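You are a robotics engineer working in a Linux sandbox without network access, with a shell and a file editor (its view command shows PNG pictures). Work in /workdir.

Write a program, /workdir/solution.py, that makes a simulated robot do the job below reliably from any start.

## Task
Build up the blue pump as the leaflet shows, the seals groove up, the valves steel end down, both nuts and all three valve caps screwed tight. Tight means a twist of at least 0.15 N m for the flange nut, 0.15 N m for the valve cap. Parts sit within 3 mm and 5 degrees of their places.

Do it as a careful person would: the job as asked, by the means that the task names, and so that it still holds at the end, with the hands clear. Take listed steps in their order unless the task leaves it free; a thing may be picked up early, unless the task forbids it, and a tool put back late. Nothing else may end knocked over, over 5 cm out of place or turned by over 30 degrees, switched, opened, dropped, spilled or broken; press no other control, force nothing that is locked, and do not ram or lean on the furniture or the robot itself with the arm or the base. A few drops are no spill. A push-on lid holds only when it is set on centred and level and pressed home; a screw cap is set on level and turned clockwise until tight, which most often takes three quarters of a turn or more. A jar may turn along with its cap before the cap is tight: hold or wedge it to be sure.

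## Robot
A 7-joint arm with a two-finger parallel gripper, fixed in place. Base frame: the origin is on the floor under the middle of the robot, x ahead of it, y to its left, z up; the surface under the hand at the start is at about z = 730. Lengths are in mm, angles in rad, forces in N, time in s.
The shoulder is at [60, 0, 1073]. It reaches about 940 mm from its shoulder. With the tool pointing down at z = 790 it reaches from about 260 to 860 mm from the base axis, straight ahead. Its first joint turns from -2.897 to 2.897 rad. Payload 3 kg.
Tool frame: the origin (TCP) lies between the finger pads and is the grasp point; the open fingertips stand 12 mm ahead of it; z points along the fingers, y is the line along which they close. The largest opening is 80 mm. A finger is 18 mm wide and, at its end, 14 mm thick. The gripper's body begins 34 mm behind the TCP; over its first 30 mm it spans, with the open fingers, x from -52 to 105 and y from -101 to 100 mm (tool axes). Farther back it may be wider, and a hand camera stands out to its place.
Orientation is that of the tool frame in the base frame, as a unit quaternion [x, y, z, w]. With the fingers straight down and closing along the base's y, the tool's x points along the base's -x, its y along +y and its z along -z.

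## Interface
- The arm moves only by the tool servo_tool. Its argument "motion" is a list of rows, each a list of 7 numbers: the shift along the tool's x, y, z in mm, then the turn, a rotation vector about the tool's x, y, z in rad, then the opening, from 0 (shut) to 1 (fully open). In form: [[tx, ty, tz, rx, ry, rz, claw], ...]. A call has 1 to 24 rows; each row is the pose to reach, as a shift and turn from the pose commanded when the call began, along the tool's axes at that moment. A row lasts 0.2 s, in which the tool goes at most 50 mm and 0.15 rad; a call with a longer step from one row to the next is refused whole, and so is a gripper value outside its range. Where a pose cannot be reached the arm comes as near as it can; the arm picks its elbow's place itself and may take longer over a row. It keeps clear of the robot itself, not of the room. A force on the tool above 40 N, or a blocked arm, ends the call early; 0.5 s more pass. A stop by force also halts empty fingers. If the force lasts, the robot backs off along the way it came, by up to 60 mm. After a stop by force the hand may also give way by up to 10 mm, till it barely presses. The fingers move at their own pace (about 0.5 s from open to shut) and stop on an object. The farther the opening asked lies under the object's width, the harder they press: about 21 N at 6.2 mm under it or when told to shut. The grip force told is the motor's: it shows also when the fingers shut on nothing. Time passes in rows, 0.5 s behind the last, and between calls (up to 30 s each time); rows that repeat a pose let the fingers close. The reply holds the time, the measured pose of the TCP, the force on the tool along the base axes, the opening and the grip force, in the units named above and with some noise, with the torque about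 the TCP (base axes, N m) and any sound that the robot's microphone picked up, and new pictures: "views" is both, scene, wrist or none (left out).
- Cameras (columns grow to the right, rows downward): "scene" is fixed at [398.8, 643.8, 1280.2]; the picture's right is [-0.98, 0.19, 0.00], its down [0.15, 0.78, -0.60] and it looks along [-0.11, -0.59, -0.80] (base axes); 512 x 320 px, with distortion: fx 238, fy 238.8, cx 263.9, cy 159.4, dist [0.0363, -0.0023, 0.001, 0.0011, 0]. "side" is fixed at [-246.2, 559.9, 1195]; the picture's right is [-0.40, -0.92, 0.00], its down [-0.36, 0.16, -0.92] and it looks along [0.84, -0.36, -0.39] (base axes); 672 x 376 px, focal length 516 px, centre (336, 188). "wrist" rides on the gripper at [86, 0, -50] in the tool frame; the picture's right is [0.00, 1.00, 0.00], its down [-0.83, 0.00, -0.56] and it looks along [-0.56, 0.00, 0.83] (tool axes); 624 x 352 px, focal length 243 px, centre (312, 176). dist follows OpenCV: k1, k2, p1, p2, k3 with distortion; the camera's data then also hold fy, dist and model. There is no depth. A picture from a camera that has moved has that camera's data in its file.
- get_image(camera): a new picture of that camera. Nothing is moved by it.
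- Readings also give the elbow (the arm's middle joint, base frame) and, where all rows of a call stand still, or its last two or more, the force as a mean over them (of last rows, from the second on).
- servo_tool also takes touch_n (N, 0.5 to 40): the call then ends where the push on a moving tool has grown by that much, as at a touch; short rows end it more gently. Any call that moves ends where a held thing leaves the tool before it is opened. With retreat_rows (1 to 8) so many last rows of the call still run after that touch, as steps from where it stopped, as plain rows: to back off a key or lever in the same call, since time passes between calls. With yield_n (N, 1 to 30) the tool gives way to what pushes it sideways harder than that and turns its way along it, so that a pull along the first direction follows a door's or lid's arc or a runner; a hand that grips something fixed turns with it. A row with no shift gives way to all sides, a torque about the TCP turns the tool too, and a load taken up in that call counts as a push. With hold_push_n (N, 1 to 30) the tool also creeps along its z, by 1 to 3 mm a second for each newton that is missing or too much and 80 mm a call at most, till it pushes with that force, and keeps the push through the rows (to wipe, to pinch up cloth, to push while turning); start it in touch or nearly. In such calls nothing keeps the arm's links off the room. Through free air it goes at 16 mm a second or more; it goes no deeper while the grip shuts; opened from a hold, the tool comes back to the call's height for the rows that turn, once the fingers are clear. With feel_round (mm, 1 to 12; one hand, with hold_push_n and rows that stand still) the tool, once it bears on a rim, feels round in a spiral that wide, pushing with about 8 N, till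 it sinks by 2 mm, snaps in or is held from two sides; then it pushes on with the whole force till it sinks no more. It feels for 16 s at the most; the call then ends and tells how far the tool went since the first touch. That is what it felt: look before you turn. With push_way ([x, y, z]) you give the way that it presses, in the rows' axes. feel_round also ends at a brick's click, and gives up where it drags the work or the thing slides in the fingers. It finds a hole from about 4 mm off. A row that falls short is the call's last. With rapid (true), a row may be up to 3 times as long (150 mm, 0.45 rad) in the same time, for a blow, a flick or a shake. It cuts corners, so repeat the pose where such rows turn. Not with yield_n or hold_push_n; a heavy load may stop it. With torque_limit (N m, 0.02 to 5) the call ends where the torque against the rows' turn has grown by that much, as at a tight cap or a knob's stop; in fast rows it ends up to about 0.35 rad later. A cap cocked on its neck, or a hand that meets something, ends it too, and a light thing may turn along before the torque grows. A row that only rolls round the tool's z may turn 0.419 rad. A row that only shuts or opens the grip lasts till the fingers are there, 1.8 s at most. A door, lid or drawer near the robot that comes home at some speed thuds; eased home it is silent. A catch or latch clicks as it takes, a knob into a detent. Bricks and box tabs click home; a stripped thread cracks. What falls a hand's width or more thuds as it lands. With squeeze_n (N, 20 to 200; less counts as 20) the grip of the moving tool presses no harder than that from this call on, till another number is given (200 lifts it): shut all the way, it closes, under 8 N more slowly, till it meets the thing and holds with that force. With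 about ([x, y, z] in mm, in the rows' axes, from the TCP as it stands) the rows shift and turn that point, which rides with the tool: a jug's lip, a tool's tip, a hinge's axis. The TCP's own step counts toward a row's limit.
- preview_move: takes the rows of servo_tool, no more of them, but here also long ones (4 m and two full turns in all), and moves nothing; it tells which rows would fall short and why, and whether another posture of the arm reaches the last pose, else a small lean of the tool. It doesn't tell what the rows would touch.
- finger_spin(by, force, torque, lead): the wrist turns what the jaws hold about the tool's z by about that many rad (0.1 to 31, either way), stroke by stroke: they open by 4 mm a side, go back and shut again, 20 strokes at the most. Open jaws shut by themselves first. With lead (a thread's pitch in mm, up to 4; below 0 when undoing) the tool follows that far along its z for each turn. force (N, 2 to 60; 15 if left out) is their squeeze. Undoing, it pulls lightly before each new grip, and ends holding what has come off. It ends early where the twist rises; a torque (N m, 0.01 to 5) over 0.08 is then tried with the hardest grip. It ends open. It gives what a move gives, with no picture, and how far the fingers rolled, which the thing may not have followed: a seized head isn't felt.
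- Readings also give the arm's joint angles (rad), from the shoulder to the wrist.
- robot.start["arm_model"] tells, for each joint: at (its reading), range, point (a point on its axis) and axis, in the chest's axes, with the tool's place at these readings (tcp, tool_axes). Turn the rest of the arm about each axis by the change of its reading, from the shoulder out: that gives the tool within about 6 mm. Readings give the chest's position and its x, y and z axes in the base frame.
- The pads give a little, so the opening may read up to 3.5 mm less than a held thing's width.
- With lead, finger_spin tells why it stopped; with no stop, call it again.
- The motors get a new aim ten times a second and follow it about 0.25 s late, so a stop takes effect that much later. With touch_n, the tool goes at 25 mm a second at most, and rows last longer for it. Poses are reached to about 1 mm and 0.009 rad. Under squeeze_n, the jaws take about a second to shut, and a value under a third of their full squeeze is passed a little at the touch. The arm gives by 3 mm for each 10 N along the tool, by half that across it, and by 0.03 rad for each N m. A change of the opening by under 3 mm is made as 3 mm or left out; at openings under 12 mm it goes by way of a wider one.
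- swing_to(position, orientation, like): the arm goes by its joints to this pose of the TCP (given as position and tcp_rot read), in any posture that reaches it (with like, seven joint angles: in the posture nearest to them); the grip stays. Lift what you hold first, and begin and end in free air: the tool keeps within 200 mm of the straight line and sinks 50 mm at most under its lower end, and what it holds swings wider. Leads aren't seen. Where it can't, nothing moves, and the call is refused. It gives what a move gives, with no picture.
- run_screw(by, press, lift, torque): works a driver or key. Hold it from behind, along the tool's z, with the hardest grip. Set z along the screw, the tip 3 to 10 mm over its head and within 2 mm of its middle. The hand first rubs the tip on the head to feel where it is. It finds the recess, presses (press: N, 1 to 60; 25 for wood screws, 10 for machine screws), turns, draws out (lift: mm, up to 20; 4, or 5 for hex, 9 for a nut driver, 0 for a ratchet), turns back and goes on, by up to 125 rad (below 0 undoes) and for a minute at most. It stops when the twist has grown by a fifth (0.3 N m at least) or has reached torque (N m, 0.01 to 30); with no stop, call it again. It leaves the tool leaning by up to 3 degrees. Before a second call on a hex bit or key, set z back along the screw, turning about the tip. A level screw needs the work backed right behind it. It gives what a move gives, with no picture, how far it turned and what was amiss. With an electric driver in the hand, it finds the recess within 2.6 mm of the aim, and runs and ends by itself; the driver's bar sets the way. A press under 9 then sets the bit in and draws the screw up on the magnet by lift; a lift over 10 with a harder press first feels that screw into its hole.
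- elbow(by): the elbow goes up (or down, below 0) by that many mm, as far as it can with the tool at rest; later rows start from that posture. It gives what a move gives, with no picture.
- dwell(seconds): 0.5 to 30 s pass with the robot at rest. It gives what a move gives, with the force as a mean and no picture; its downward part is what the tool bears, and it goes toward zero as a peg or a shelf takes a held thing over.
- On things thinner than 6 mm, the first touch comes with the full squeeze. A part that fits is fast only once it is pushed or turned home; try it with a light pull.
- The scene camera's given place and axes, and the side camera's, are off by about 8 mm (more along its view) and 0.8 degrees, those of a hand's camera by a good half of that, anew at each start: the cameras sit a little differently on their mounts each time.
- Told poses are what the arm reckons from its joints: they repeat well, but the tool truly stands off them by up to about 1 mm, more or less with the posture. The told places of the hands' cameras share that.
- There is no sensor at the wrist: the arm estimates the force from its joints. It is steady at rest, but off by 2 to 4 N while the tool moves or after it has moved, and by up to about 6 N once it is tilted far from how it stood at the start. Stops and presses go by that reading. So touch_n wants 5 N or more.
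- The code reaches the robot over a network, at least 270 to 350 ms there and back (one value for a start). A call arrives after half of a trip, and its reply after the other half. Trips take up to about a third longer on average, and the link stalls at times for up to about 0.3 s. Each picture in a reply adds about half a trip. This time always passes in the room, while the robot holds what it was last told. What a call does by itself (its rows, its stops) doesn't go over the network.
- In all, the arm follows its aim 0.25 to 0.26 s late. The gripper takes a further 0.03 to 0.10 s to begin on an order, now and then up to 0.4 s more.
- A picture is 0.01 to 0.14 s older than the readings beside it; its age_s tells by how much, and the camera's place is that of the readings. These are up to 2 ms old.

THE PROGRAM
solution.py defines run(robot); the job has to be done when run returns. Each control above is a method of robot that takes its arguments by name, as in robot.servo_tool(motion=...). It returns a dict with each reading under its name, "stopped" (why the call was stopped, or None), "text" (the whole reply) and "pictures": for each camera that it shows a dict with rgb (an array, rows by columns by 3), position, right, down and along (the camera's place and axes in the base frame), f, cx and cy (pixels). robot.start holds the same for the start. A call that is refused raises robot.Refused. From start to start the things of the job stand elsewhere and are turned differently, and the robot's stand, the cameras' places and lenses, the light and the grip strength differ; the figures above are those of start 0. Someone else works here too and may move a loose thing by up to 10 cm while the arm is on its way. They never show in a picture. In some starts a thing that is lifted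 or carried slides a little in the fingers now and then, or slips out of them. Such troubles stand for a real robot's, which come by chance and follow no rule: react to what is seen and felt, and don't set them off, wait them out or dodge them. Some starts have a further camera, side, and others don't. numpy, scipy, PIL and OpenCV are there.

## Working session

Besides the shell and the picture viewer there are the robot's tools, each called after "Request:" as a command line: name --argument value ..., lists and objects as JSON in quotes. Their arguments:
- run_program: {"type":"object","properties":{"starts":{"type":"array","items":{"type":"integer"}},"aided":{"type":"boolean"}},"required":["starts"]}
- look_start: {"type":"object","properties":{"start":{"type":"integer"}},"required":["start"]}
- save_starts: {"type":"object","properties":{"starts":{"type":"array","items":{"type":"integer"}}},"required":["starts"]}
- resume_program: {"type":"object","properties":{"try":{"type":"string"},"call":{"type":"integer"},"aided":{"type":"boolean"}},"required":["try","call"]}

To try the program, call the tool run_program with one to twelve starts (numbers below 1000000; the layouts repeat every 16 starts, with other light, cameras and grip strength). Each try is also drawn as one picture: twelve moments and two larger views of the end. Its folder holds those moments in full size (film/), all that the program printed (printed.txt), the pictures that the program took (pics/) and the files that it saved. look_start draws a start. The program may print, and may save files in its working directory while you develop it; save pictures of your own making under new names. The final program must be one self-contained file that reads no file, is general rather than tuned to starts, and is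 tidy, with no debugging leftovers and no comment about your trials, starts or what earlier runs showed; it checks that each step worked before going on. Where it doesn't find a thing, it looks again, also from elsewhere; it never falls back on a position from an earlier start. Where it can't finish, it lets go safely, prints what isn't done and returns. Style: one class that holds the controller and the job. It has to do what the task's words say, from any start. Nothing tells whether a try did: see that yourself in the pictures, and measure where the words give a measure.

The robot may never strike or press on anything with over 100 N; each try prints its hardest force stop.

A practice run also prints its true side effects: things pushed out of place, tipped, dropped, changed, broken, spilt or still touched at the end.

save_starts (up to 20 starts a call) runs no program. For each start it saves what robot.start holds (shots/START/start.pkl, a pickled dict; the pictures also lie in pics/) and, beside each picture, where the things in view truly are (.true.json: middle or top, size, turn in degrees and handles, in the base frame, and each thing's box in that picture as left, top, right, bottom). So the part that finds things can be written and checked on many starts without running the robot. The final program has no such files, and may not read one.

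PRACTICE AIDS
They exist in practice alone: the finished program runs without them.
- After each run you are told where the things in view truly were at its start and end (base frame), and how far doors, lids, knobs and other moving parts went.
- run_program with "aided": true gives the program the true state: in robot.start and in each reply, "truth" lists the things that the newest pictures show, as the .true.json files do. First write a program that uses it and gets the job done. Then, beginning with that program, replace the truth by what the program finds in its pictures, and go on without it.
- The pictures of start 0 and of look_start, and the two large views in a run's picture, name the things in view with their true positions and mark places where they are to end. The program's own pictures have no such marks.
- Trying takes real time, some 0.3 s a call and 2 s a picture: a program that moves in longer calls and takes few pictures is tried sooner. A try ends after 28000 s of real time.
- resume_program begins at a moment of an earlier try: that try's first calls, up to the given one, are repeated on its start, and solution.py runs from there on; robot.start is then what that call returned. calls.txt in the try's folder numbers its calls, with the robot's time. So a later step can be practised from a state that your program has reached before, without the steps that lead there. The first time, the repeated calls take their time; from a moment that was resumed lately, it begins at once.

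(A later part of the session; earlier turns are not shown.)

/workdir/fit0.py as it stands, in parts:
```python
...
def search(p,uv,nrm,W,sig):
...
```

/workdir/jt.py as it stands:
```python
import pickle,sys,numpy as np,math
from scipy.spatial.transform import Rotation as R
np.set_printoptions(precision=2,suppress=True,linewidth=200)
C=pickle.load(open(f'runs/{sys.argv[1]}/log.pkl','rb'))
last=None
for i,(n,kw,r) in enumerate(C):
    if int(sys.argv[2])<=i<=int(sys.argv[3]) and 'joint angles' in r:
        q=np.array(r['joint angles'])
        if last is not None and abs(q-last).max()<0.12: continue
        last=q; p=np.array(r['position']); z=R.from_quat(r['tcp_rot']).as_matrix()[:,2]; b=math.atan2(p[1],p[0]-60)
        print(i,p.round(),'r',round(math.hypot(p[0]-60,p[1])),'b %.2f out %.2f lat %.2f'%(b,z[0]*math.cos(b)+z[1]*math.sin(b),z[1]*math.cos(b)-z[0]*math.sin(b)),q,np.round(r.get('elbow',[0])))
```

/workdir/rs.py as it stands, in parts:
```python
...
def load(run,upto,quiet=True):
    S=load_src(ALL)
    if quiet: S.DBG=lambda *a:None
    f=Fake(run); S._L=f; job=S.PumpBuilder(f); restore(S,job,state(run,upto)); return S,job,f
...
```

View /workdir/runs/052_start103/film.png

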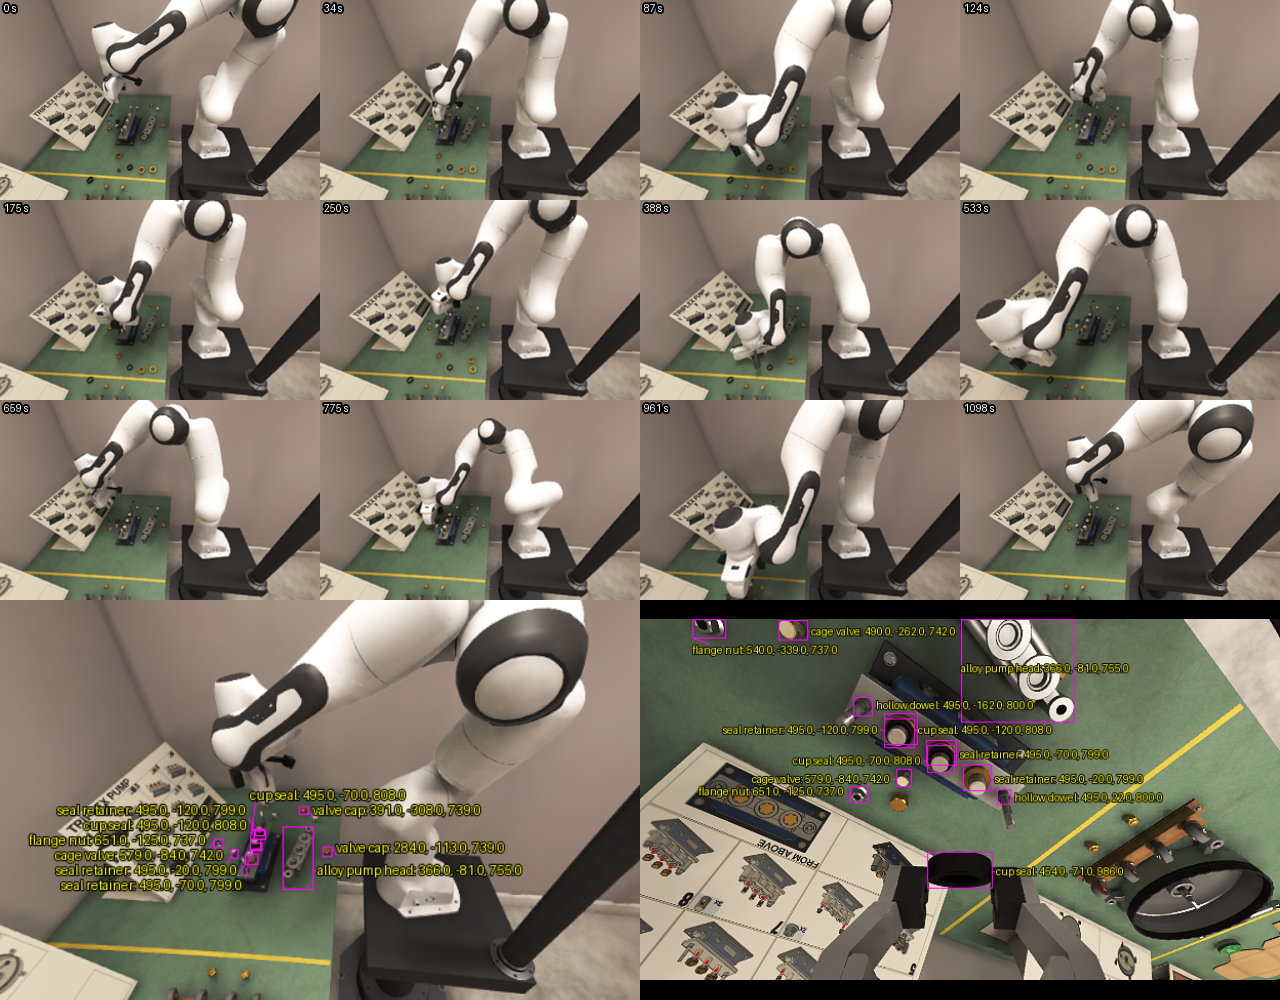

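```bash
cd /workdir; cat > t43.py <<'E'
import pickle,sys,glob,numpy as np
for run in sorted(sum([glob.glob(f'runs/{p}_*') for p in sys.argv[1:]],[])):
    try: C=pickle.load(open(run+'/log.pkl','rb'))
    except: continue
    A=[];E=[];cur=[]
    for i,(n,kw,r) in enumerate(C):
        if n=='servo_tool' and 'gripper_width' in r:
            o=kw['motion'][-1][6]*80
            if abs(o-26)<0.01: cur.append((r['gripper_width'],r['grasp_force']))
            else:
                if cur: A.append(np.array(cur)); cur=[]
                if o>30 and abs(r['gripper_width']-o)<1: E.append((r['gripper_width']-o,r['grasp_force']))
    if cur: A.append(np.array(cur))
    E=np.array(E)
    print(run[5:],'empty dw %.2f±%.2f f %.2f±%.2f max %.1f |'%(E[:,0].mean(),E[:,0].std(),E[:,1].mean(),E[:,1].std(),np.percentile(E[:,1],99)),' '.join('w%.1f f%.1f[%.1f %.1f]'%(np.median(a[:,0]),np.median(a[:,1]),a[1:,1].min(),a[1:,1].max()) for a in A if len(a)>1))
E
python3 t43.py 050 052; python3 - <<'E'
import pickle
C=pickle.load(open('/workdir/runs/052_start103/log.pkl','rb'))
for a,b in ((374,380),(430,436),(486,497),(622,642)):
  for i in range(a,min(b,len(C))):
    n,kw,r=C[i]
    if 'gripper_width' in r: print(i,n,round(kw['motion'][-1][6]*80,1) if 'motion' in kw else '',len(kw.get('motion',[])),r['position'],r['gripper_width'],r['grasp_force'],(r.get('stopped') or '')[:50])
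  print()
E
```

```text
050_start54 empty dw 0.05±0.23 f 0.06±0.06 max 0.2 | w26.2 f1.4[0.9 3.4] w26.2 f1.4[0.6 4.8] w26.4 f1.1[0.6 1.6] w25.7 f2.3[2.5 2.5] w26.2 f1.1[0.8 2.6]
050_start55 empty dw -0.01±0.22 f 0.06±0.06 max 0.2 | w26.4 f1.4[0.8 1.9] w26.1 f1.5[0.8 2.9] w26.4 f1.6[1.2 2.6]
050_start56 empty dw 0.10±0.28 f 0.06±0.06 max 0.2 | w26.6 f1.3[0.7 1.5] w26.3 f1.4[1.0 2.3] w26.3 f1.2[1.0 1.7] w26.3 f1.6[1.1 2.1] w25.6 f2.4[2.9 2.9] w26.3 f1.6[1.1 2.0] w26.1 f0.1[0.0 1.4] w26.3 f1.5[1.3 2.2]
050_start58 empty dw -0.05±0.19 f 0.06±0.06 max 0.2 | w26.5 f1.4[0.8 8.6] w26.2 f1.6[1.0 3.0] w26.0 f1.4[0.9 2.1]
050_start59 empty dw -0.04±0.17 f 0.06±0.06 max 0.2 | w26.2 f1.6[1.0 2.1] w26.2 f1.4[1.0 1.8] w25.9 f1.6[1.2 2.0]
050_start62 empty dw -0.04±0.24 f 0.07±0.06 max 0.2 | w25.9 f1.9[1.1 11.1] w26.3 f1.5[1.0 2.7] w25.2 f2.5[2.6 2.6] w26.3 f1.4[1.0 2.9]
050_start69 empty dw -0.01±0.17 f 0.06±0.06 max 0.2 | w26.3 f1.6[0.9 2.0] w24.9 f2.2[2.2 2.2] w26.2 f1.2[0.6 2.9] w26.0 f1.3[1.1 1.6] w24.9 f3.0[2.6 2.6] w26.3 f1.3[0.8 1.9]
050_start73 empty dw -0.02±0.20 f 0.06±0.06 max 0.2 | w26.4 f1.6[1.1 8.0] w26.2 f1.7[1.3 2.5] w25.9 f1.7[1.0 8.1]
050_start76 empty dw 0.14±0.23 f 0.06±0.06 max 0.2 | w26.4 f1.1[0.7 3.1] w26.2 f1.4[0.9 1.7] w26.2 f1.3[0.7 3.6]
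050_start77 empty dw -0.04±0.19 f 0.07±0.07 max 0.2 | w26.2 f1.4[1.0 2.3] w25.2 f2.8[2.7 2.7] w25.2 f2.5[2.5 2.5] w26.0 f1.6[1.2 3.4] w26.4 f1.4[1.0 7.4]
052_start100 empty dw 0.04±0.20 f 0.06±0.10 max 0.2 | w26.1 f1.2[1.0 1.8] w26.1 f1.4[1.0 1.9] w26.1 f1.8[1.1 3.0]
052_start102 empty dw -0.10±0.17 f 0.06±0.06 max 0.2 | w26.3 f1.5[0.7 7.3] w26.1 f1.5[1.3 3.6] w26.1 f1.0[0.9 1.9] w26.1 f1.5[1.0 2.5]
052_start103 empty dw -0.08±0.17 f 0.06±0.06 max 0.2 | w26.5 f1.5[1.0 2.9] w26.5 f1.4[1.2 2.3] w26.5 f0.9[0.5 0.5] w26.4 f0.6[0.1 0.1] w26.2 f1.0[0.5 1.8] w26.2 f1.0[0.1 1.6]
052_start105 empty dw -0.05±0.17 f 0.06±0.06 max 0.2 | 
052_start108 empty dw -0.02±0.22 f 0.06±0.06 max 0.2 | w26.2 f1.5[0.7 2.9] w26.2 f1.8[1.1 2.2] w26.2 f1.4[0.7 2.6]
052_start109 empty dw 0.01±0.17 f 0.06±0.06 max 0.2 | w26.4 f1.1[0.4 4.7] w26.2 f1.5[1.0 2.3] w26.2 f1.6[1.0 3.5]
052_start110 empty dw -0.02±0.23 f 0.06±0.06 max 0.2 | w25.2 f2.8[2.7 2.7] w24.8 f3.0[2.8 2.8] w25.8 f1.4[1.0 4.0] w25.2 f2.9[2.7 2.7] w25.5 f1.8[3.5 3.5] w26.2 f1.7[0.9 2.4] w25.2 f2.5[2.3 2.3] w25.4 f2.8[2.9 2.9] w25.2 f2.2[1.6 3.0]
052_start111 empty dw 0.02±0.16 f 0.07±0.06 max 0.2 | w26.2 f1.1[0.5 1.6] w26.2 f1.8[1.3 2.4] w26.2 f1.5[1.1 7.2]
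052_start112 empty dw 0.04±0.18 f 0.06±0.06 max 0.2 | w26.3 f1.2[0.9 1.9] w26.2 f1.4[0.7 2.0] w26.0 f1.4[0.9 1.8] w26.5 f0.6[0.5 0.5] w26.3 f0.1[0.0 1.4] w26.5 f1.4[0.9 4.9]
052_start113 empty dw 0.02±0.21 f 0.06±0.06 max 0.2 | w25.9 f1.8[1.1 2.7] w25.9 f1.4[0.9 2.1] w26.2 f1.4[0.9 2.3]
052_start114 empty dw -0.08±0.15 f 0.07±0.06 max 0.2 | w26.2 f1.3[1.2 2.0] w26.3 f1.5[0.9 3.0] w26.1 f1.7[1.4 2.4]
052_start115 empty dw 0.03±0.18 f 0.06±0.06 max 0.2 | w24.9 f3.0[3.2 3.2] w24.9 f3.0[2.9 2.9] w26.0 f1.5[0.9 2.3] w26.0 f1.6[0.8 2.5] w24.9 f2.6[2.5 2.5] w26.3 f1.1[0.8 1.4] w26.3 f1.3[1.1 2.7]
374 servo_tool 39.0 6 [595.8, -132.2, 743.4] 38.5 0.0 
375 servo_tool 30.0 5 [595.8, -132.2, 743.6] 30.5 0.1 
376 servo_tool 26.0 5 [595.8, -132.3, 743.7] 26.5 1.4 
377 servo_tool 26.0 5 [595.8, -132.4, 743.7] 26.5 0.5 
378 servo_tool 39.0 3 [595.8, -132.3, 743.7] 39.5 0.0 
379 servo_tool 39.0 7 [595.9, -132.4, 929.7] 39.5 0.1 

430 servo_tool 30.0 5 [595.5, -132.1, 743.6] 30.0 0.1 
431 servo_tool 26.0 5 [595.5, -132.1, 743.6] 26.5 1.0 
432 servo_tool 26.0 5 [595.5, -132.1, 743.6] 26.2 0.1 stopped in row 2: the held thing left the tool; th
433 servo_tool 39.0 3 [595.5, -132.1, 743.6] 39.2 0.1 
434 servo_tool 39.0 7 [595.5, -132.3, 930.1] 39.2 0.0 
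435 servo_tool 39.0 20 [459.1, -74.3, 929.5] 39.2 0.0 

486 servo_tool 39.0 1 [596.1, -132.3, 794.7] 39.0 0.0 
487 servo_tool 39.0 3 [596.1, -131.7, 760.1] 39.0 0.1 
488 servo_tool 39.0 6 [595.9, -132.8, 745.5] 39.0 0.1 
489 servo_tool 39.0 1 [595.3, -131.6, 745.5] 39.0 0.0 
490 servo_tool 39.0 1 [595.2, -132.0, 745.4] 39.0 0.0 
491 servo_tool 39.0 1 [596.5, -132.1, 744.3] 39.0 0.1 
492 servo_tool 39.0 1 [595.9, -132.5, 744.9] 39.0 0.2 
493 servo_tool 39.0 1 [595.5, -132.5, 744.7] 39.0 0.0 
494 servo_tool 30.0 5 [595.7, -132.5, 744.9] 30.0 0.0 
495 servo_tool 26.0 5 [595.7, -132.5, 744.9] 26.2 1.0 
496 servo_tool 26.0 5 [595.7, -132.5, 744.9] 26.2 1.0 

622 servo_tool 43.0 1 [669.5, -285.3, 795.3] 43.0 0.0 
623 servo_tool 43.0 1 [670.0, -285.1, 796.7] 43.0 0.0 
624 servo_tool 43.0 4 [670.2, -285.6, 760.5] 43.0 0.1 
625 servo_tool 43.0 5 [670.0, -284.8, 745.6] 43.0 0.1 
626 servo_tool 43.0 1 [669.9, -285.0, 745.7] 43.0 0.2 
627 servo_tool 30.0 5 [669.5, -285.4, 746.7] 30.0 0.1 
628 servo_tool 26.0 5 [669.5, -285.4, 746.7] 26.2 0.3 
629 servo_tool 26.0 5 [669.5, -285.4, 746.7] 26.2 0.8 
630 servo_tool 26.0 3 [669.4, -285.8, 761.5] 26.2 0.6 
631 servo_tool 26.0 5 [669.2, -284.9, 904.3] 26.2 1.0 
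632 servo_tool 26.0 20 [419.5, 59.7, 903.7] 26.2 1.0 
633 servo_tool 26.0 2 [395.7, 94.1, 904.3] 26.2 1.0 
634 servo_tool 26.0 5 [396.0, 95.1, 785.6] 26.2 1.2 
635 servo_tool 26.0 1 [395.2, 95.3, 787.1] 26.2 1.6 
636 servo_tool 26.0 1 [395.4, 95.3, 786.7] 26.2 0.1 
637 servo_tool 26.0 5 [396.0, 94.6, 928.8] 26.2 1.0 
638 servo_tool 26.0 2 [396.0, 95.6, 968.7] 26.2 1.0 
639 servo_tool 26.0 1 [395.8, 95.3, 969.3] 26.2 0.9 
640 servo_tool 26.0 18 [456.2, -69.9, 1000.5] 26.2 1.3 
```

```bash
cd /workdir; python3 jt.py 052_start103 626 641; python3 jt.py 052_start103 378 410; python3 - <<'E'
import pickle
C=pickle.load(open('/workdir/runs/052_start103/log.pkl','rb'))
for i in range(638,len(C)):
    n,kw,r=C[i]; print(i,n,{k:v for k,v in kw.items() if k!='motion'},r.get('joint angles'),r.get('refused'))
print(C[0][2]['arm_model'])
E
grep -c straighten runs/052_*/out.txt; cat slips.py
```

```text
626 [ 670. -285.  746.] r 673 b -0.44 out 0.43 lat 0.20 [-0.85  0.9   0.38  1.93 -0.14 -0.06 -0.52] [ 278. -201. 1210.]
631 [ 669. -285.  904.] r 673 b -0.44 out 0.43 lat 0.20 [-1.    0.54  0.56  2.06 -0.07  0.18 -0.5 ] [ 216. -165. 1307.]
632 [420.  60. 904.] r 364 b 0.16 out 0.30 lat -0.68 [ 2.37  0.48 -1.88  2.87 -0.89  0.5  -0.64] [  26.  142. 1365.]
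633 [396.  94. 904.] r 349 b 0.27 out 0.19 lat -0.76 [ 2.51  0.43 -1.84  2.84 -0.79  0.7  -0.79] [  15.  131. 1369.]
634 [396.  95. 786.] r 349 b 0.28 out 0.20 lat -0.76 [ 1.76  0.66 -1.04  2.73 -0.85  0.42 -0.5 ] [  86.  237. 1297.]
637 [396.  95. 929.] r 349 b 0.27 out 0.19 lat -0.75 [ 2.7   0.46 -2.03  2.84 -0.75  0.75 -0.88] [  -4.  112. 1373.]
638 [396.  96. 969.] r 349 b 0.28 out 0.19 lat -0.76 [ 2.81  0.6  -2.13  2.85 -0.57  0.78 -1.08] [ -53.  112. 1358.]
640 [ 456.  -70. 1000.] r 402 b -0.17 out 0.00 lat 0.00 [ 2.2   0.47 -2.37  2.62  0.41  0.92 -1.1 ] [  54.  106. 1382.]
378 [ 596. -132.  744.] r 552 b -0.24 out 0.00 lat 0.00 [-0.72  0.69  0.42  2.12 -0.64  0.45 -2.42] [ 277. -147. 1268.]
379 [ 596. -132.  930.] r 552 b -0.24 out 0.00 lat 0.00 [-0.96  0.27  0.73  2.2  -0.26  0.75 -2.68] [ 188.  -87. 1361.]
380 [446. -68. 931.] r 392 b -0.17 out -0.00 lat -0.01 [-0.89 -0.3   0.76  2.72  0.33  0.66 -0.41] [  82.   63. 1393.]
381 [ 369. -254.  930.] r 400 b -0.69 out -0.23 lat -0.19 [-1.17 -0.1   0.54  2.54 -0.15  0.94 -0.53] [ 115.  -20. 1394.]
383 [366. -84. 930.] r 317 b -0.27 out -0.29 lat -0.07 [-0.92 -0.39  0.72  2.75  0.21  0.99 -0.42] [  66.   82. 1389.]
385 [366.  85. 930.] r 317 b 0.27 out -0.29 lat 0.08 [-0.65 -0.47  0.93  2.73  0.48  1.07 -0.14] [  22.  112. 1377.]
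387 [486.  87. 930.] r 435 b 0.20 out -0.29 lat 0.06 [-0.93  0.09  1.12  2.38 -0.03  1.03  0.21] [ 158.   -7. 1385.]
389 [487. -84. 930.] r 435 b -0.20 out -0.29 lat -0.06 [-1.07  0.06  0.9   2.38 -0.11  1.03 -0.1 ] [ 151.  -32. 1385.]
391 [ 488. -254.  931.] r 498 b -0.54 out -0.25 lat -0.15 [-1.25  0.26  0.78  2.17 -0.36  1.09 -0.25] [ 158. -112. 1364.]
393 [ 494. -129.  930.] r 453 b -0.29 out 0.01 lat -0.00 [-1.3  -0.1   1.02  2.54  0.13  0.64 -1.96] [ 131.    7. 1392.]
394 [ 457. -254.  929.] r 471 b -0.57 out 0.28 lat -0.08 [-1.33 -0.08  0.77  2.67 -0.11  0.25 -2.74] [ 124.  -18. 1393.]
396 [456. -84. 929.] r 405 b -0.21 out 0.29 lat -0.09 [-0.84 -0.31  0.77  2.87  0.35  0.23 -3.04] [  76.   68. 1392.]
398 [456.  87. 930.] r 406 b 0.22 out 0.28 lat -0.09 [-0.46 -0.32  0.83  2.86  0.43  0.25 -3.1 ] [  45.   76. 1390.]
400 [576.  86. 930.] r 523 b 0.17 out 0.41 lat -0.12 [-1.81 -0.17  2.01  2.58  0.01  0.07 -2.78] [ 153.   67. 1379.]
402 [576. -84. 931.] r 522 b -0.16 out 0.42 lat -0.13 [-2.09 -0.18  1.97  2.58  0.03  0.06 -2.79] [ 170.   39. 1378.]
404 [ 577. -254.  929.] r 576 b -0.46 out 0.42 lat -0.12 [-2.7  -0.3   2.32  2.4   0.36  0.12 -3.06] [ 219.    8. 1358.]
406 [ 577. -253. 1000.] r 576 b -0.46 out 0.42 lat -0.12 [-2.24 -0.17  1.8   2.39  0.05  0.28 -2.84] [ 167.    7. 1381.]
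407 [ 456.  -68. 1001.] r 402 b -0.17 out -0.00 lat -0.00 [-1.33 -0.77  1.12  2.58  0.77  1.11 -1.37] [  86.  206. 1325.]
408 [ 457.  -69. 1000.] r 403 b -0.17 out 0.00 lat 0.00 [-0.17 -0.35 -0.01  2.64 -0.    0.84 -0.79] [  31.    4. 1398.]
409 [ 595. -131.  905.] r 551 b -0.24 out -0.01 lat -0.00 [-0.23  0.25 -0.01  2.21  0.    0.69  1.33] [ 214.  -37. 1358.]
410 [ 597. -131.  829.] r 552 b -0.24 out 0.00 lat 0.00 [-0.22  0.41 -0.02  2.21  0.01  0.52  1.32] [ 257.  -46. 1329.]
638 servo_tool {'views': 'none'} [2.815, 0.602, -2.129, 2.854, -0.572, 0.784, -1.077] None
639 servo_tool {'views': 'none'} [2.817, 0.604, -2.131, 2.854, -0.572, 0.787, -1.079] None
640 servo_tool {'views': 'none'} [2.201, 0.468, -2.374, 2.618, 0.408, 0.915, -1.105] None
641 swing_to {'position': [455.9952294261391, -68.95078691249438, 1000.0], 'like': [-0.17239192736539974, 0, 0, 2.3, 0, 0.9, -0.79], 'orientation': [-0.3039194621844569, 0.9526977277738782, 0.0, 0.0]} None it found no way there; nothing moved
642 servo_tool {'views': 'none'} [2.201, 0.469, -2.374, 2.618, 0.407, 0.913, -1.105] None
{'at': [-0.02234, -0.39078, -0.0267, 2.5206, -0.01152, 1.01072, -0.04224], 'range': [[-2.86234, 2.86234], [-1.72788, 1.72788], [-2.86234, 2.86234], [0.10472, 3.03687], [-2.86234, 2.86234], [-0.57596, 3.12414], [-3.64774, 2.07694]], 'point': [[60.0, 0.0, 0.0], [60.0, 0.0, 0.0], [-60.3, 2.7, 292.2], [15.9, -1.2, 323.6], [384.8, -17.2, 189.8], [384.8, -17.2, 189.8], [472.8, -20.8, 82.9]], 'axis': [[0.0, 0.0, 1.0], [0.0223, 0.9998, 0.0], [-0.3808, 0.0085, 0.9246], [0.047, 0.9988, 0.0102], [0.847, -0.0344, -0.5304], [0.0409, 0.9992, 0.0004], [0.001, 0.0004, -1.0]], 'slides': [False, False, False, False, False, False, False], 'tcp': [472.9, -20.7, -17.1], 'tool_axes': [[-1.0, -0.0014, -0.001], [-0.0014, 1.0,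 0.0004], [0.001, 0.0004, -1.0]]}
runs/052_start100/out.txt:0
runs/052_start102/out.txt:2
runs/052_start103/out.txt:4
runs/052_start105/out.txt:1
runs/052_start108/out.txt:0
runs/052_start109/out.txt:1
runs/052_start110/out.txt:13
runs/052_start111/out.txt:0
runs/052_start112/out.txt:1
runs/052_start113/out.txt:2
runs/052_start114/out.txt:0
runs/052_start115/out.txt:2
import pickle,sys,glob,numpy as np
np.set_printoptions(precision=1,suppress=True,linewidth=200)
for f in sorted(sum([glob.glob(f'runs/{p}*/log.pkl') for p in sys.argv[1:]],[])):
    C=pickle.load(open(f,'rb')); n=0; lifts=[]
    for i,(name,kw,r) in enumerate(C):
        if name=='servo_tool' and 'position' in r:
            p=[c[2] for c in C[max(0,i-5):i] if 'position' in c[2]]
            if not p: continue
            p=p[-1]
            if p['gripper_width']>10 and p['grasp_force']>0.5 and p['position'][2]<800 and kw['motion'][-1][2]<-60:
                n+=1
                if r['gripper_width']<5: lifts.append(f"lift#{n} call {i} t {r['time_s']} w {p['gripper_width']} from {p['position'][2]} to {r['position'][2]} rows {len(kw['motion'])} {(r.get('stopped') or '')[:16]}")
    if lifts: print(f.split('/')[1],n,lifts)
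```

```bash
cd /workdir; cat > t44.py <<'E'
import pickle,sys,glob,numpy as np,math,re
from scipy.spatial.transform import Rotation as R
np.set_printoptions(precision=1,suppress=True,linewidth=200)
for run in sorted(glob.glob('runs/0[3-5]*_*')):
    try: C=pickle.load(open(run+'/log.pkl','rb')); O=open(run+'/out.txt').read().split('\n')
    except: continue
    for i,(n,kw,r) in enumerate(C):
        if n=='servo_tool' and 'left the tool' in (r.get('stopped') or '') and r['gripper_width']<5:
            ax=R.from_quat(r['tcp_rot']).as_matrix()
            p=[c[2] for c in C[max(0,i-5):i] if 'position' in c[2]]
            if not p: continue
            p=p[-1]
            nxt=[l for l in O if l.startswith('inspect') and int(l.split()[1])>i and "('" in l]
            s=''
            if nxt:
                m=re.search(r"\('(\w+)', ([\d.]+), array\(\[ *([-\d.]+), +([-\d.]+)",nxt[0])
                if m:
                    d=np.array([float(m[3]),float(m[4]),0])-[*r['position'][:2],0]
                    s=f"{m[1]} tilt {m[2]} moved(tool xy) {(d@ax)[:2]} after {int(nxt[0].split()[1])-i}"
            print(run[5:],i,'w',p['gripper_width'],'f',p['grasp_force'],np.array(r['position']),s)
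E
python3 t44.py
```

```text
030_start31 7 w 41.9 f 24.1 [398.3 327.5 809.6] 
035_start31 27 w 26.7 f 24.1 [419.6 310.5 774.8] 
039_start31 154 w 48.8 f 22.9 [332.  395.2 815.1] 
047_start29 442 w 16.5 f 32.9 [598.  367.5 865.1] 
047_start31 700 w 16.5 f 23.7 [605.3 306.6 880.7] 
047_start32 636 w 16.3 f 24.1 [640.7 269.1 878.3] 
047_start33 328 w 46.6 f 38.4 [ 483.3 -128.7  876.2] 
047_start34 630 w 17.6 f 22.4 [ 341.4 -570.3  878. ] 
047_start36 186 w 31.0 f 22.7 [478.4 543.5 892.1] 
047_start36 412 w 46.4 f 23.6 [394.3 318.3 904.8] 
047_start36 591 w 16.5 f 22.7 [704.3 286.4 863.4] 
047_start36 835 w 17.1 f 22.6 [533.9 306.9 878.8] 
047_start9 71 w 14.0 f 43.8 [261.6 575.2 905.8] 
049_start61 77 w 23.4 f 41.1 [346.5 148.5 764.9] cap tilt 0.0 moved(tool xy) [0.1 0.1] after 53
050_start56 152 w 31.1 f 23.1 [108.2 493.9 758.7] 
050_start56 688 w 16.6 f 22.6 [548.4 264.2 905.4] nut tilt 3.14 moved(tool xy) [-24.9  25.6] after 53
050_start73 131 w 31.0 f 44.9 [161.2 441.2 758.7] retainer tilt 0.0 moved(tool xy) [ 0.7 -0.7] after 45
050_start77 148 w 41.6 f 42.8 [417.9 467.2 930.5] 
051_start51 83 w 16.4 f 44.0 [760.7 246.  905.5] nut tilt 1.88 moved(tool xy) [-77.4  25.5] after 68
051_start51 478 w 15.0 f 44.1 [342.5 495.6 823.3] valve tilt 3.14 moved(tool xy) [-127.6   -1.8] after 65
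051_start51 740 w 16.4 f 44.1 [635.7 194.2 857.2] nut tilt 0.0 moved(tool xy) [ 5.2 -1. ] after 49
051_start61 716 w 16.0 f 41.1 [310.3 538.4 780.9] nut tilt 1.88 moved(tool xy) [390.9  29.5] after 99
051_start61 843 w 13.9 f 40.5 [180.  328.3 903.3] nut tilt 1.88 moved(tool xy) [ 332.7 -469.6] after 430
052_start100 352 w 46.8 f 34.0 [395.3 319.3 919.2] 
052_start102 822 w 26.1 f 28.7 [ 345.5 -478.1  903.8] 
052_start105 145 w 31.0 f 33.2 [358.6 653.4 885.7] retainer tilt 1.57 moved(tool xy) [ -95.1 -321.6] after 77
052_start105 263 w 30.8 f 33.1 [283.2 473.6 883.7] retainer tilt 0.0 moved(tool xy) [-235.    69.6] after 52
052_start110 214 w 30.6 f 35.6 [346.9 215.4 892.8] retainer tilt 0.0 moved(tool xy) [3.9 0.3] after 62
052_start110 332 w 30.9 f 34.6 [592.5 112.9 870.5] retainer tilt 0.0 moved(tool xy) [  6.2 -44.4] after 57
052_start110 848 w 15.0 f 35.1 [620.5  64.9 905. ] valve tilt 1.57 moved(tool xy) [-102.    68.9] after 55
052_start110 1043 w 23.5 f 35.4 [424.2 117.6 900.6] 
```

View /workdir/runs/052_start110/film.png

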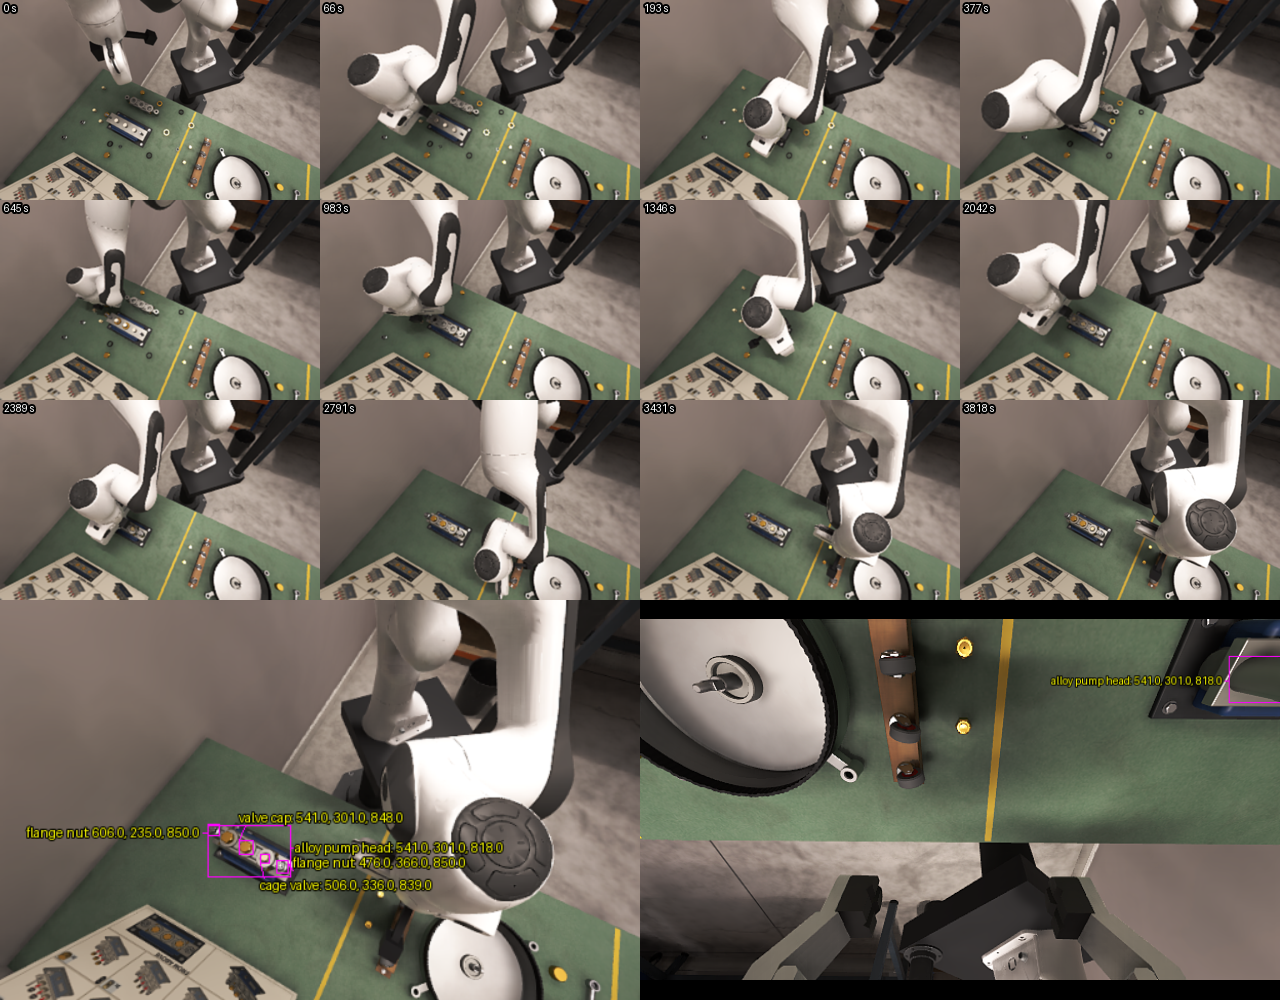

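```bash
cd /workdir; for s in 109 112 113 114 115 100 111 108; do echo "=== $s"; grep -nE "!!|FAILED|MISSED|REFUSED|inspect|straighten|screwed" runs/052_start$s/out.txt | grep -v ' 2[56]\.[0-9] stopped.*left the tool' | grep -v "screwed.*True" | cut -c1-130 | head -14; done; python3 - <<'E'
import pickle
for s in (109,113,108,103):
  C=pickle.load(open(f'/workdir/runs/052_start{s}/log.pkl','rb'))
  for i,(n,kw,r) in enumerate(C):
    if 'limit' in (r.get('stopped') or ''):
        print(s,i,{k:v for k,v in kw.items() if k!='motion'},len(kw['motion']),C[i-1][2]['position'],C[i-1][2]['wrist_force'],r['position'],r['wrist_force'],r['stopped'][:260])
E
```

```text
=== 109
106:  !! 299 [399.1, 371.7, 824.0] 20.1 stopped in row 17: the force on the tool passed its limit at 40 N (the
304:straighten 825 [ 0.01 -0.32  0.94  2.82  0.85  0.48 -1.3 ]
=== 112
103:  MISSED 26.5 0.5
110:straighten 321 [ 1.66  0.14 -0.95  2.46  0.19  0.61  1.33]
115:inspect 335 [430.5  306.61] 4 ('seal', 0.0, array([430.12, 306.05]), np.float64(0.0), np.float64(0.76)) None
131:inspect 388 [429.37 306.66] 4 ('seal', 0.0, array([429.27, 306.51]), np.float64(0.0), np.float64(0.78)) None
=== 113
107:  !! 291 [482.6, -128.9, 777.0] 56.6 stopped in row 1: the force on the tool passed its limit at 40 N (the 
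108:  MISSED 56.6 0.0
109:straighten 294 [ 0.7  -0.24 -1.06  2.68 -0.42  0.44 -1.39]
142:straighten 383 [ 0.84  0.4  -0.98  2.23  0.49  0.74 -2.04]
=== 114
273:inspect 725 [ 246.74 -393.37] 4 ('cap', 0.0, array([ 247.44, -394.57]), np.float64(-0.0), np.float64(0.65)) None
=== 115
75:  !! 196 [218.7, 384.2, 743.3] 24.9 stopped in row 4: the held thing left the tool; the commanded pose is 
77:  !! 199 [218.8, 384.3, 743.3] 24.9 stopped in row 3: the held thing left the tool; the commanded pose is 
106:  !! 281 [388.3, 433.6, 745.4] 24.9 stopped in row 2: the held thing left the tool; the commanded pose is 
116:straighten 297 [ 2.83  0.29 -1.81  2.68 -0.04  0.54  1.65]
117:  !! reach 297 [320.5, 323.3, 928.7] [2.861, 0.496, -1.801, 2.662, 0.307, 0.641, 1.386]
118:  !! reach 298 [320.9, 323.2, 928.8] [2.861, 0.496, -1.799, 2.66, 0.305, 0.641, 1.388]
126:straighten 313 [ 2.77  0.3  -1.81  2.65  0.52  0.63 -0.87]
127:  !! reach 313 [320.3, 323.3, 951.4] [2.859, 0.527, -1.927, 2.606, 0.674, 0.857, -0.99]
128:  !! reach 314 [320.4, 323.4, 951.4] [2.857, 0.527, -1.927, 2.606, 0.672, 0.859, -0.988]
=== 100
127:  !! 352 [395.3, 319.3, 919.2] 0.0 stopped in row 5: the held thing left the tool; the commanded pose is 
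=== 111
=== 108
127:  !! 346 [434.9, 336.4, 823.5] 20.5 stopped in row 2: the force on the tool passed its limit at 40 N (the 
109 299 {'views': 'none', 'touch_n': 13} 17 [399.3, 371.7, 852.5] [-0.7, -0.6, -1.0] [399.1, 371.7, 824.0] [-1.0, -0.8, 0.8] stopped in row 17: the force on the tool passed its limit at 40 N (the readings are from after the stop); the commanded pose is now the measured one
113 291 {'views': 'none'} 2 [482.6, -128.9, 777.0] [-0.5, -0.9, 0.3] [482.6, -128.9, 777.0] [-0.3, -0.6, 0.6] stopped in row 1: the force on the tool passed its limit at 40 N (the readings are from after the stop); the commanded pose is now the measured one
108 346 {'views': 'none', 'touch_n': 13} 2 [434.7, 336.2, 822.7] [-3.4, -2.0, 8.6] [434.9, 336.4, 823.5] [-0.7, -0.7, 5.4] stopped in row 2: the force on the tool passed its limit at 40 N (the readings are from after the stop); the commanded pose is now the measured one
103 334 {'views': 'none', 'touch_n': 13} 16 [495.5, -119.6, 850.4] [-0.3, -0.4, -1.0] [496.1, -119.2, 823.6] [-1.0, -0.2, 3.4] stopped in row 16: the force on the tool passed its limit at 40 N (the readings are from after the stop); the commanded pose is now the measured one
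```

```bash
cd /workdir; sed -n 102,128p runs/052_start113/out.txt | cut -c1-190; python3 - <<'E'
import pickle
C=pickle.load(open(f'/workdir/runs/052_start113/log.pkl','rb'))
for i in range(282,295):
    n,kw,r=C[i]
    if 'position' in r: print(i,n,len(kw.get('motion',[])),round(kw['motion'][-1][6]*80,1) if 'motion' in kw else '',r['position'],r['wrist_force'],r['gripper_width'],r['grasp_force'],r['joint angles'],(r.get('stopped') or '')[:60])
E
ls runs/052_start113/pics | wc -l; ls runs/052_start113/pics | sed -n '40,70p' | tr '\n' ' '
```

```text
  press -1.9
pick 275 head [ 483.33 -129.54] yaw 1.38 [-0.17  0.    0.  ] 10
   travel [ 0.37 -0.86 -0.3 ]  [ 0.53  0.29 -0.67  2.61  0.89  0.21 -2.36]
  refind head [-0.65  0.15] str 1 share 0.81 None est [ 482.67 -129.39]
  down [ 0.43 -0.31 -0.3 ] 
  !! 291 [482.6, -128.9, 777.0] 56.6 stopped in row 1: the force on the tool passed its limit at 40 N (the 
  MISSED 56.6 0.0
straighten 294 [ 0.7  -0.24 -1.06  2.68 -0.42  0.44 -1.39]
   -> [ 0.07 -0.06 -0.21  2.33 -0.01  0.86 -0.78] [ 0.43 -0.43  0.3 ] 2.4  60.2
   travel [-0.27  0.05 -0.4 ]  [ 0.07  0.05 -0.21  2.42  0.02  0.68 -0.15]
head merits [0.66, 0.38, 0.38, 0.38, 0.38, 0.37, 0.36, 0.36]
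head merits [0.41, 0.18, 0.17, 0.16, 0.15, 0.15, 0.15, 0.14]
head [ 484.22 -129.68  730.      0.      0.     -0.19] [0.86, 0.27, 0.28, 0.3, 0.27, 0.28, 0.26, 0.3, 0.46, 0.29]
things val(705,-167) val(661,-228) cap(488,-274) val(636,-318) cap(609,-255) nut(705,-10) nut(774,-242) cap(700,-63) hea(484,-130) str(535,250)1.5 str(610,250)1.5 unk(617,-182)1.4 unk(878,-2
pick 323 head [ 484.22 -129.68] yaw -1.76 [0.17 0.   0.  ] 10
   travel [-0.32 -0.12  0.5 ]  [ 0.09  0.21 -0.29  2.66  0.5   0.13  1.07]
  refind head [-0.66 -0.38] str 1 share 0.8 None est [ 483.56 -130.06]
  down [ 0.54 -0.34 -0.3 ] 
  shut [-0.46  0.06 -0.5 ] 46.7 40.0 
  inhand shut w 46.7 f 40.0
spots [0]
aside 333 [472.77 -69.73 730.  ] -1.57 11.5
   travel [1.03 0.13 0.1 ]  [ 0.18  0.24 -0.2   2.69  0.79  0.07  0.78]
  inhand aside w 46.7 f 39.8
   lower 1.9 True [-1.5 -0.7 -5. ]
   lower 1.7 False [-1.3 -1.1 -1.5]
pick 343 head [473.  -69.5] yaw 1.57 [0 0 0] 10
282 servo_tool 1 60.2 [482.6, -129.3, 827.7] [1.0, -0.6, 0.7] 60.5 0.1 [0.508, 0.279, -0.648, 2.616, 0.916, 0.201, -2.382] 
283 servo_tool 3 60.2 [481.6, -129.3, 801.0] [0.6, 0.2, 1.7] 60.5 0.0 [0.391, 0.365, -0.503, 2.567, 1.091, 0.171, -2.519] 
284 servo_tool 9 60.2 [483.1, -129.7, 776.7] [-0.8, -0.1, 0.8] 60.5 0.0 [0.316, 0.447, -0.41, 2.51, 1.262, 0.157, -2.677] 
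285 servo_tool 1 60.2 [483.1, -129.6, 776.8] [-1.0, 0.0, 0.8] 60.5 0.1 [0.316, 0.447, -0.412, 2.51, 1.262, 0.157, -2.676] 
286 servo_tool 1 60.2 [483.1, -129.6, 776.8] [-1.0, 0.0, 0.8] 60.5 0.1 [0.316, 0.447, -0.412, 2.51, 1.262, 0.157, -2.676] 
287 servo_tool 1 60.2 [482.6, -128.9, 777.0] [-0.3, -0.9, 0.4] 60.5 0.1 [0.318, 0.443, -0.41, 2.512, 1.26, 0.155, -2.674] 
288 servo_tool 1 60.2 [482.6, -128.9, 777.0] [-0.3, -0.9, 0.3] 60.5 0.1 [0.318, 0.443, -0.41, 2.512, 1.26, 0.155, -2.674] 
289 servo_tool 1 60.2 [482.6, -128.9, 777.0] [-0.4, -0.9, 0.4] 60.5 0.0 [0.318, 0.443, -0.41, 2.512, 1.26, 0.155, -2.674] 
290 servo_tool 2 53.2 [482.6, -128.9, 777.0] [-0.5, -0.9, 0.3] 53.8 0.1 [0.318, 0.443, -0.41, 2.512, 1.26, 0.155, -2.674] 
291 servo_tool 2 0.0 [482.6, -128.9, 777.0] [-0.3, -0.6, 0.6] 56.6 0.0 [0.316, 0.443, -0.408, 2.512, 1.265, 0.154, -2.679] stopped in row 1: the force on the tool passed its limit at 
292 servo_tool 3 60.2 [482.4, -128.9, 777.0] [-0.4, -0.5, 0.6] 60.2 0.0 [0.316, 0.443, -0.408, 2.512, 1.267, 0.154, -2.679] 
293 servo_tool 6 60.2 [482.6, -128.1, 930.0] [-1.2, 0.1, -0.6] 60.2 0.0 [0.696, -0.236, -1.061, 2.679, -0.419, 0.44, -1.391] 
294 servo_tool 2 60.2 [482.8, -129.5, 1000.3] [0.3, 0.3, -0.4] 60.2 0.1 [0.564, -0.442, -0.89, 2.613, -0.506, 0.702, -1.323] 
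136
042_wrist.png 045_wrist.json 045_wrist.png 047_wrist.json 047_wrist.png 050_wrist.json 050_wrist.png 052_wrist.json 052_wrist.png 055_wrist.json 055_wrist.png 059_wrist.json 059_wrist.png 061_wrist.json 061_wrist.png 064_wrist.json 064_wrist.png 066_wrist.json 066_wrist.png 068_wrist.json 068_wrist.png 071_wrist.json 071_wrist.png 075_wrist.json 075_wrist.png 102_wrist.json 102_wrist.png 107_wrist.json 107_wrist.png 134_wrist.json 134_wrist.png 
```

```bash
cd /workdir; cat mkx.sh; ls -t x | head; cat x/$(ls -t x | head -1); cat rs.py; grep -E "^calib" runs/052_start103/out.txt
```

```text
cd /workdir && cat src/a_head.py src/b_arm.py src/c_cam.py src/d_see.py src/e_plan.py src/f_job.py src/dev.py x/pre.py $1 > solution.py && python3 -m py_compile solution.py
post.py
rec.py
turn.py
topple.py
seal4.py
seal3.py
seal2.py
seal.py
pre.py
a.py
import copy
def make_fallen(job,K,n):
    side,*rest=[k for k in FALLEN if k.upright is K]
    start=fallen(K,(180,K.grip_width+(4 if K is NUT else 0)))[0]; start.then=side
    flip=copy.copy(side); flip.tilt=math.pi-side.tilt+1e-9; flip.then=rest[0] if rest else K
    for _ in range(3):
        job.fetch(K)
        if job.set_aside(start): break
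    thing=job.things[-1]; thing.kind=start
    if K is NUT: thing.yaw=0
    for m in range(n):
        for _ in range(3):
            kind=thing.kind; grip=job.plan_grip(thing)
            if not grip or not job.pick(thing,grip): DBG('NOGRIP',grip); return
            if job.serves(grip,kind): job.turn_over(); break
            job.set_aside(); thing=job.things[-1]
        thing=job.things[-1]; job.to_height(800,10)
        t=SHOW(job,_NM[K.name],'made'); DBG('MADE',K.name,m,t and t['tilt'],t and np.array(t['centre'][:2])-thing.place[:2])
        if not t or abs(t['tilt']-90)>30 or m==n-1: break
        thing.place=at_height(t['centre'],BENCH); thing.kind=flip
    thing.kind=UNKNOWN
def only(job,K):
    spare=copy.copy(K); spare.name='spare'; spare.upright=spare
    parts=sorted([t for t in job.things if t.kind is K],key=lambda t:-getattr(job.plan_grip(t),'merit',-99))
    for t in parts[1:]: t.kind=spare
    step=[s for s in STEPS if s.kind is K][0]
    job.to_do=[(s,a) for s,a in job.to_do if s is not step]+[(step,0.0)]
def DEV(job):
    n=int(abs(job.pump[0])+abs(job.pump[1]))
    plan={0:[(NUT,2),(NUT,2),(SEAL,2)],1:[(NUT,2),(VALVE,2),(NUT,2)],2:[(CAP,2),(NUT,2),(DOWEL,1)],3:[(HEAD,2),(CAP,1)]}
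    def J(tag): r=_L.calls[-1][2]; DBG(tag,np.array(r['joint angles']),r['elbow'],r['position'],r['time_s'],r.get('stopped'))
    p=job.on_bench(0,60,1000); job.to_height(1000,30); job.go(p,job.back+1.57); J('before'); b=bearing(p)
    q=Rotation.from_matrix(job.axes).as_quat().tolist()
    job.note(job.robot.swing_to(position=p.tolist(),orientation=q,like=[b+1.76,-1.01,-1.67,2.24,-1.16,1.16,-0.61])); J('swung')
    job.note(job.robot.elbow(by=300)); J('elbow up')
    job.note(job.robot.elbow(by=-120)); J('elbow down')
    job.straighten(); J('straight')
    job.note(job.robot.swing_to(position=p.tolist(),orientation=q,like=[b,0.2,0,2.2,2.85,-0.57,-2.57])); J('flipped')
    job.straighten(); J('straight')
    which=min(WHICH,key=lambda w:math.dist(w[:2],job.pump[:2]))[2]
    for K,n in plan[which]:
        try:
            if K is HEAD:
                job.fetch(HEAD); job.stand_up(); job.survey()
                t=SHOW(job,'head','made'); lying=[t for t in job.things if t.kind is LYING_HEAD]
                if lying and job.pick(lying[0],job.plan_grip(lying[0])):
                    job.held.turned+=math.pi; job.stand_up()
            else:
                only(job,K); make_fallen(job,K,n)
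            DBG('RECOVER',K.name,len(_L.calls))
            job.survey(); job.fetch(K)
            t=SHOW(job,_NM[K.name],'got'); DBG('GOT',K.name,t and t['tilt'],len(_L.calls))
            job.set_aside()
        except RuntimeError as e:
            DBG('GAVE UP',e)
            if job.held: job.withdraw()
            job.to_do=[(s,a) for s,a in job.to_do if s.kind is not K]
WHICH=[(594,-68,0),(505,336,1),(320,544,2),(470,300,3),(595,-169,3),(400,370,2)]
"""Replays a run's own solution.py on its logged replies up to a call; gives the job's state there."""
from rp import *
class Stop(BaseException): pass
class Play:
    Refused=type('Refused',(Exception,),{})
    def __init__(s,run,upto):
        s.f=Fake(run); s.start=s.f.start; s.i=0; s.upto=upto; s.files={x[5]:x[1] for x in s.f.shots}
    def __getattr__(s,name):
        def g(**kw):
            if s.i>=s.upto: raise Stop
            s.i+=1; n,k,r=s.f.calls[s.i]; assert n==name,(s.i,n,name)
            if r.get('pictures'):
                r=dict(r); r['pictures']={c:dict(p,rgb=np.array(Image.open(s.files[s.i]).convert('RGB'))) for c,p in r['pictures'].items()}
            return r
        return g
def state(run,upto):
    """plain-data state after call `upto`"""
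    cache=f'/workdir/v/st_{os.path.basename(run)}_{upto}.pkl'
    if os.path.exists(cache): return pickle.load(open(cache,'rb'))
    m=types.ModuleType('old'); exec(compile(open(run+'/solution.py').read(),run+'/solution.py','exec'),m.__dict__)
    m._L=m._Log(Play(run,upto)); job=m.PumpBuilder(m._L)
    if hasattr(m,'SETUP'): m.SETUP(job)
    try: (m.DEV(job) if hasattr(m,'DEV') else job.build())
    except Stop: pass
    d={k:v for k,v in vars(job).items() if k not in('robot','to_do')}
    d['done']=17-len(job.to_do) if hasattr(job,'to_do') else 0
    d['things']=[dict(vars(t),kind=t.kind.name) for t in job.things]
    d['held']=job.held and dict(vars(job.held),kind=job.held.kind.name)
    pickle.dump(d,open(cache,'wb')); return d
def restore(S,job,d):
    K={k.name:k for k in list(vars(S).values())[::-1] if isinstance(k,types.SimpleNamespace) and hasattr(k,'rings')}
    for k,v in d.items():
        if k not in('things','held','done'): setattr(job,k,v)
    job.things=[types.SimpleNamespace(**dict(t,kind=K[t['kind']])) for t in d['things']]
    job.held=d['held'] and types.SimpleNamespace(**dict(d['held'],kind=K[d['held']['kind']]))
    job.to_do=job.to_do[d['done']:]
ALL=['a_head.py','b_arm.py','c_cam.py','d_see.py','e_plan.py','f_job.py']
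def load(run,upto,quiet=True):
    S=load_src(ALL)
    if quiet: S.DBG=lambda *a:None
    f=Fake(run); S._L=f; job=S.PumpBuilder(f); restore(S,job,state(run,upto)); return S,job,f
def views(job,f,a,b):
    W=[x for x in f.shots if x[0]=='wrist']; return [view(job,f,k) for k,x in enumerate(W) if a<=x[5]<=b]
calib 2 [496.11 -68.74 730.     0.     0.     0.  ] 0.74 [ 1.03  4.22 -5.18 -0.01 -0.01 -0.01  0.  ]
calib [496.   -68.84 730.     0.     0.     0.  ] 0.74 [ 0.68  4.49 -5.11 -0.01 -0.01 -0.01  0.  ]
```

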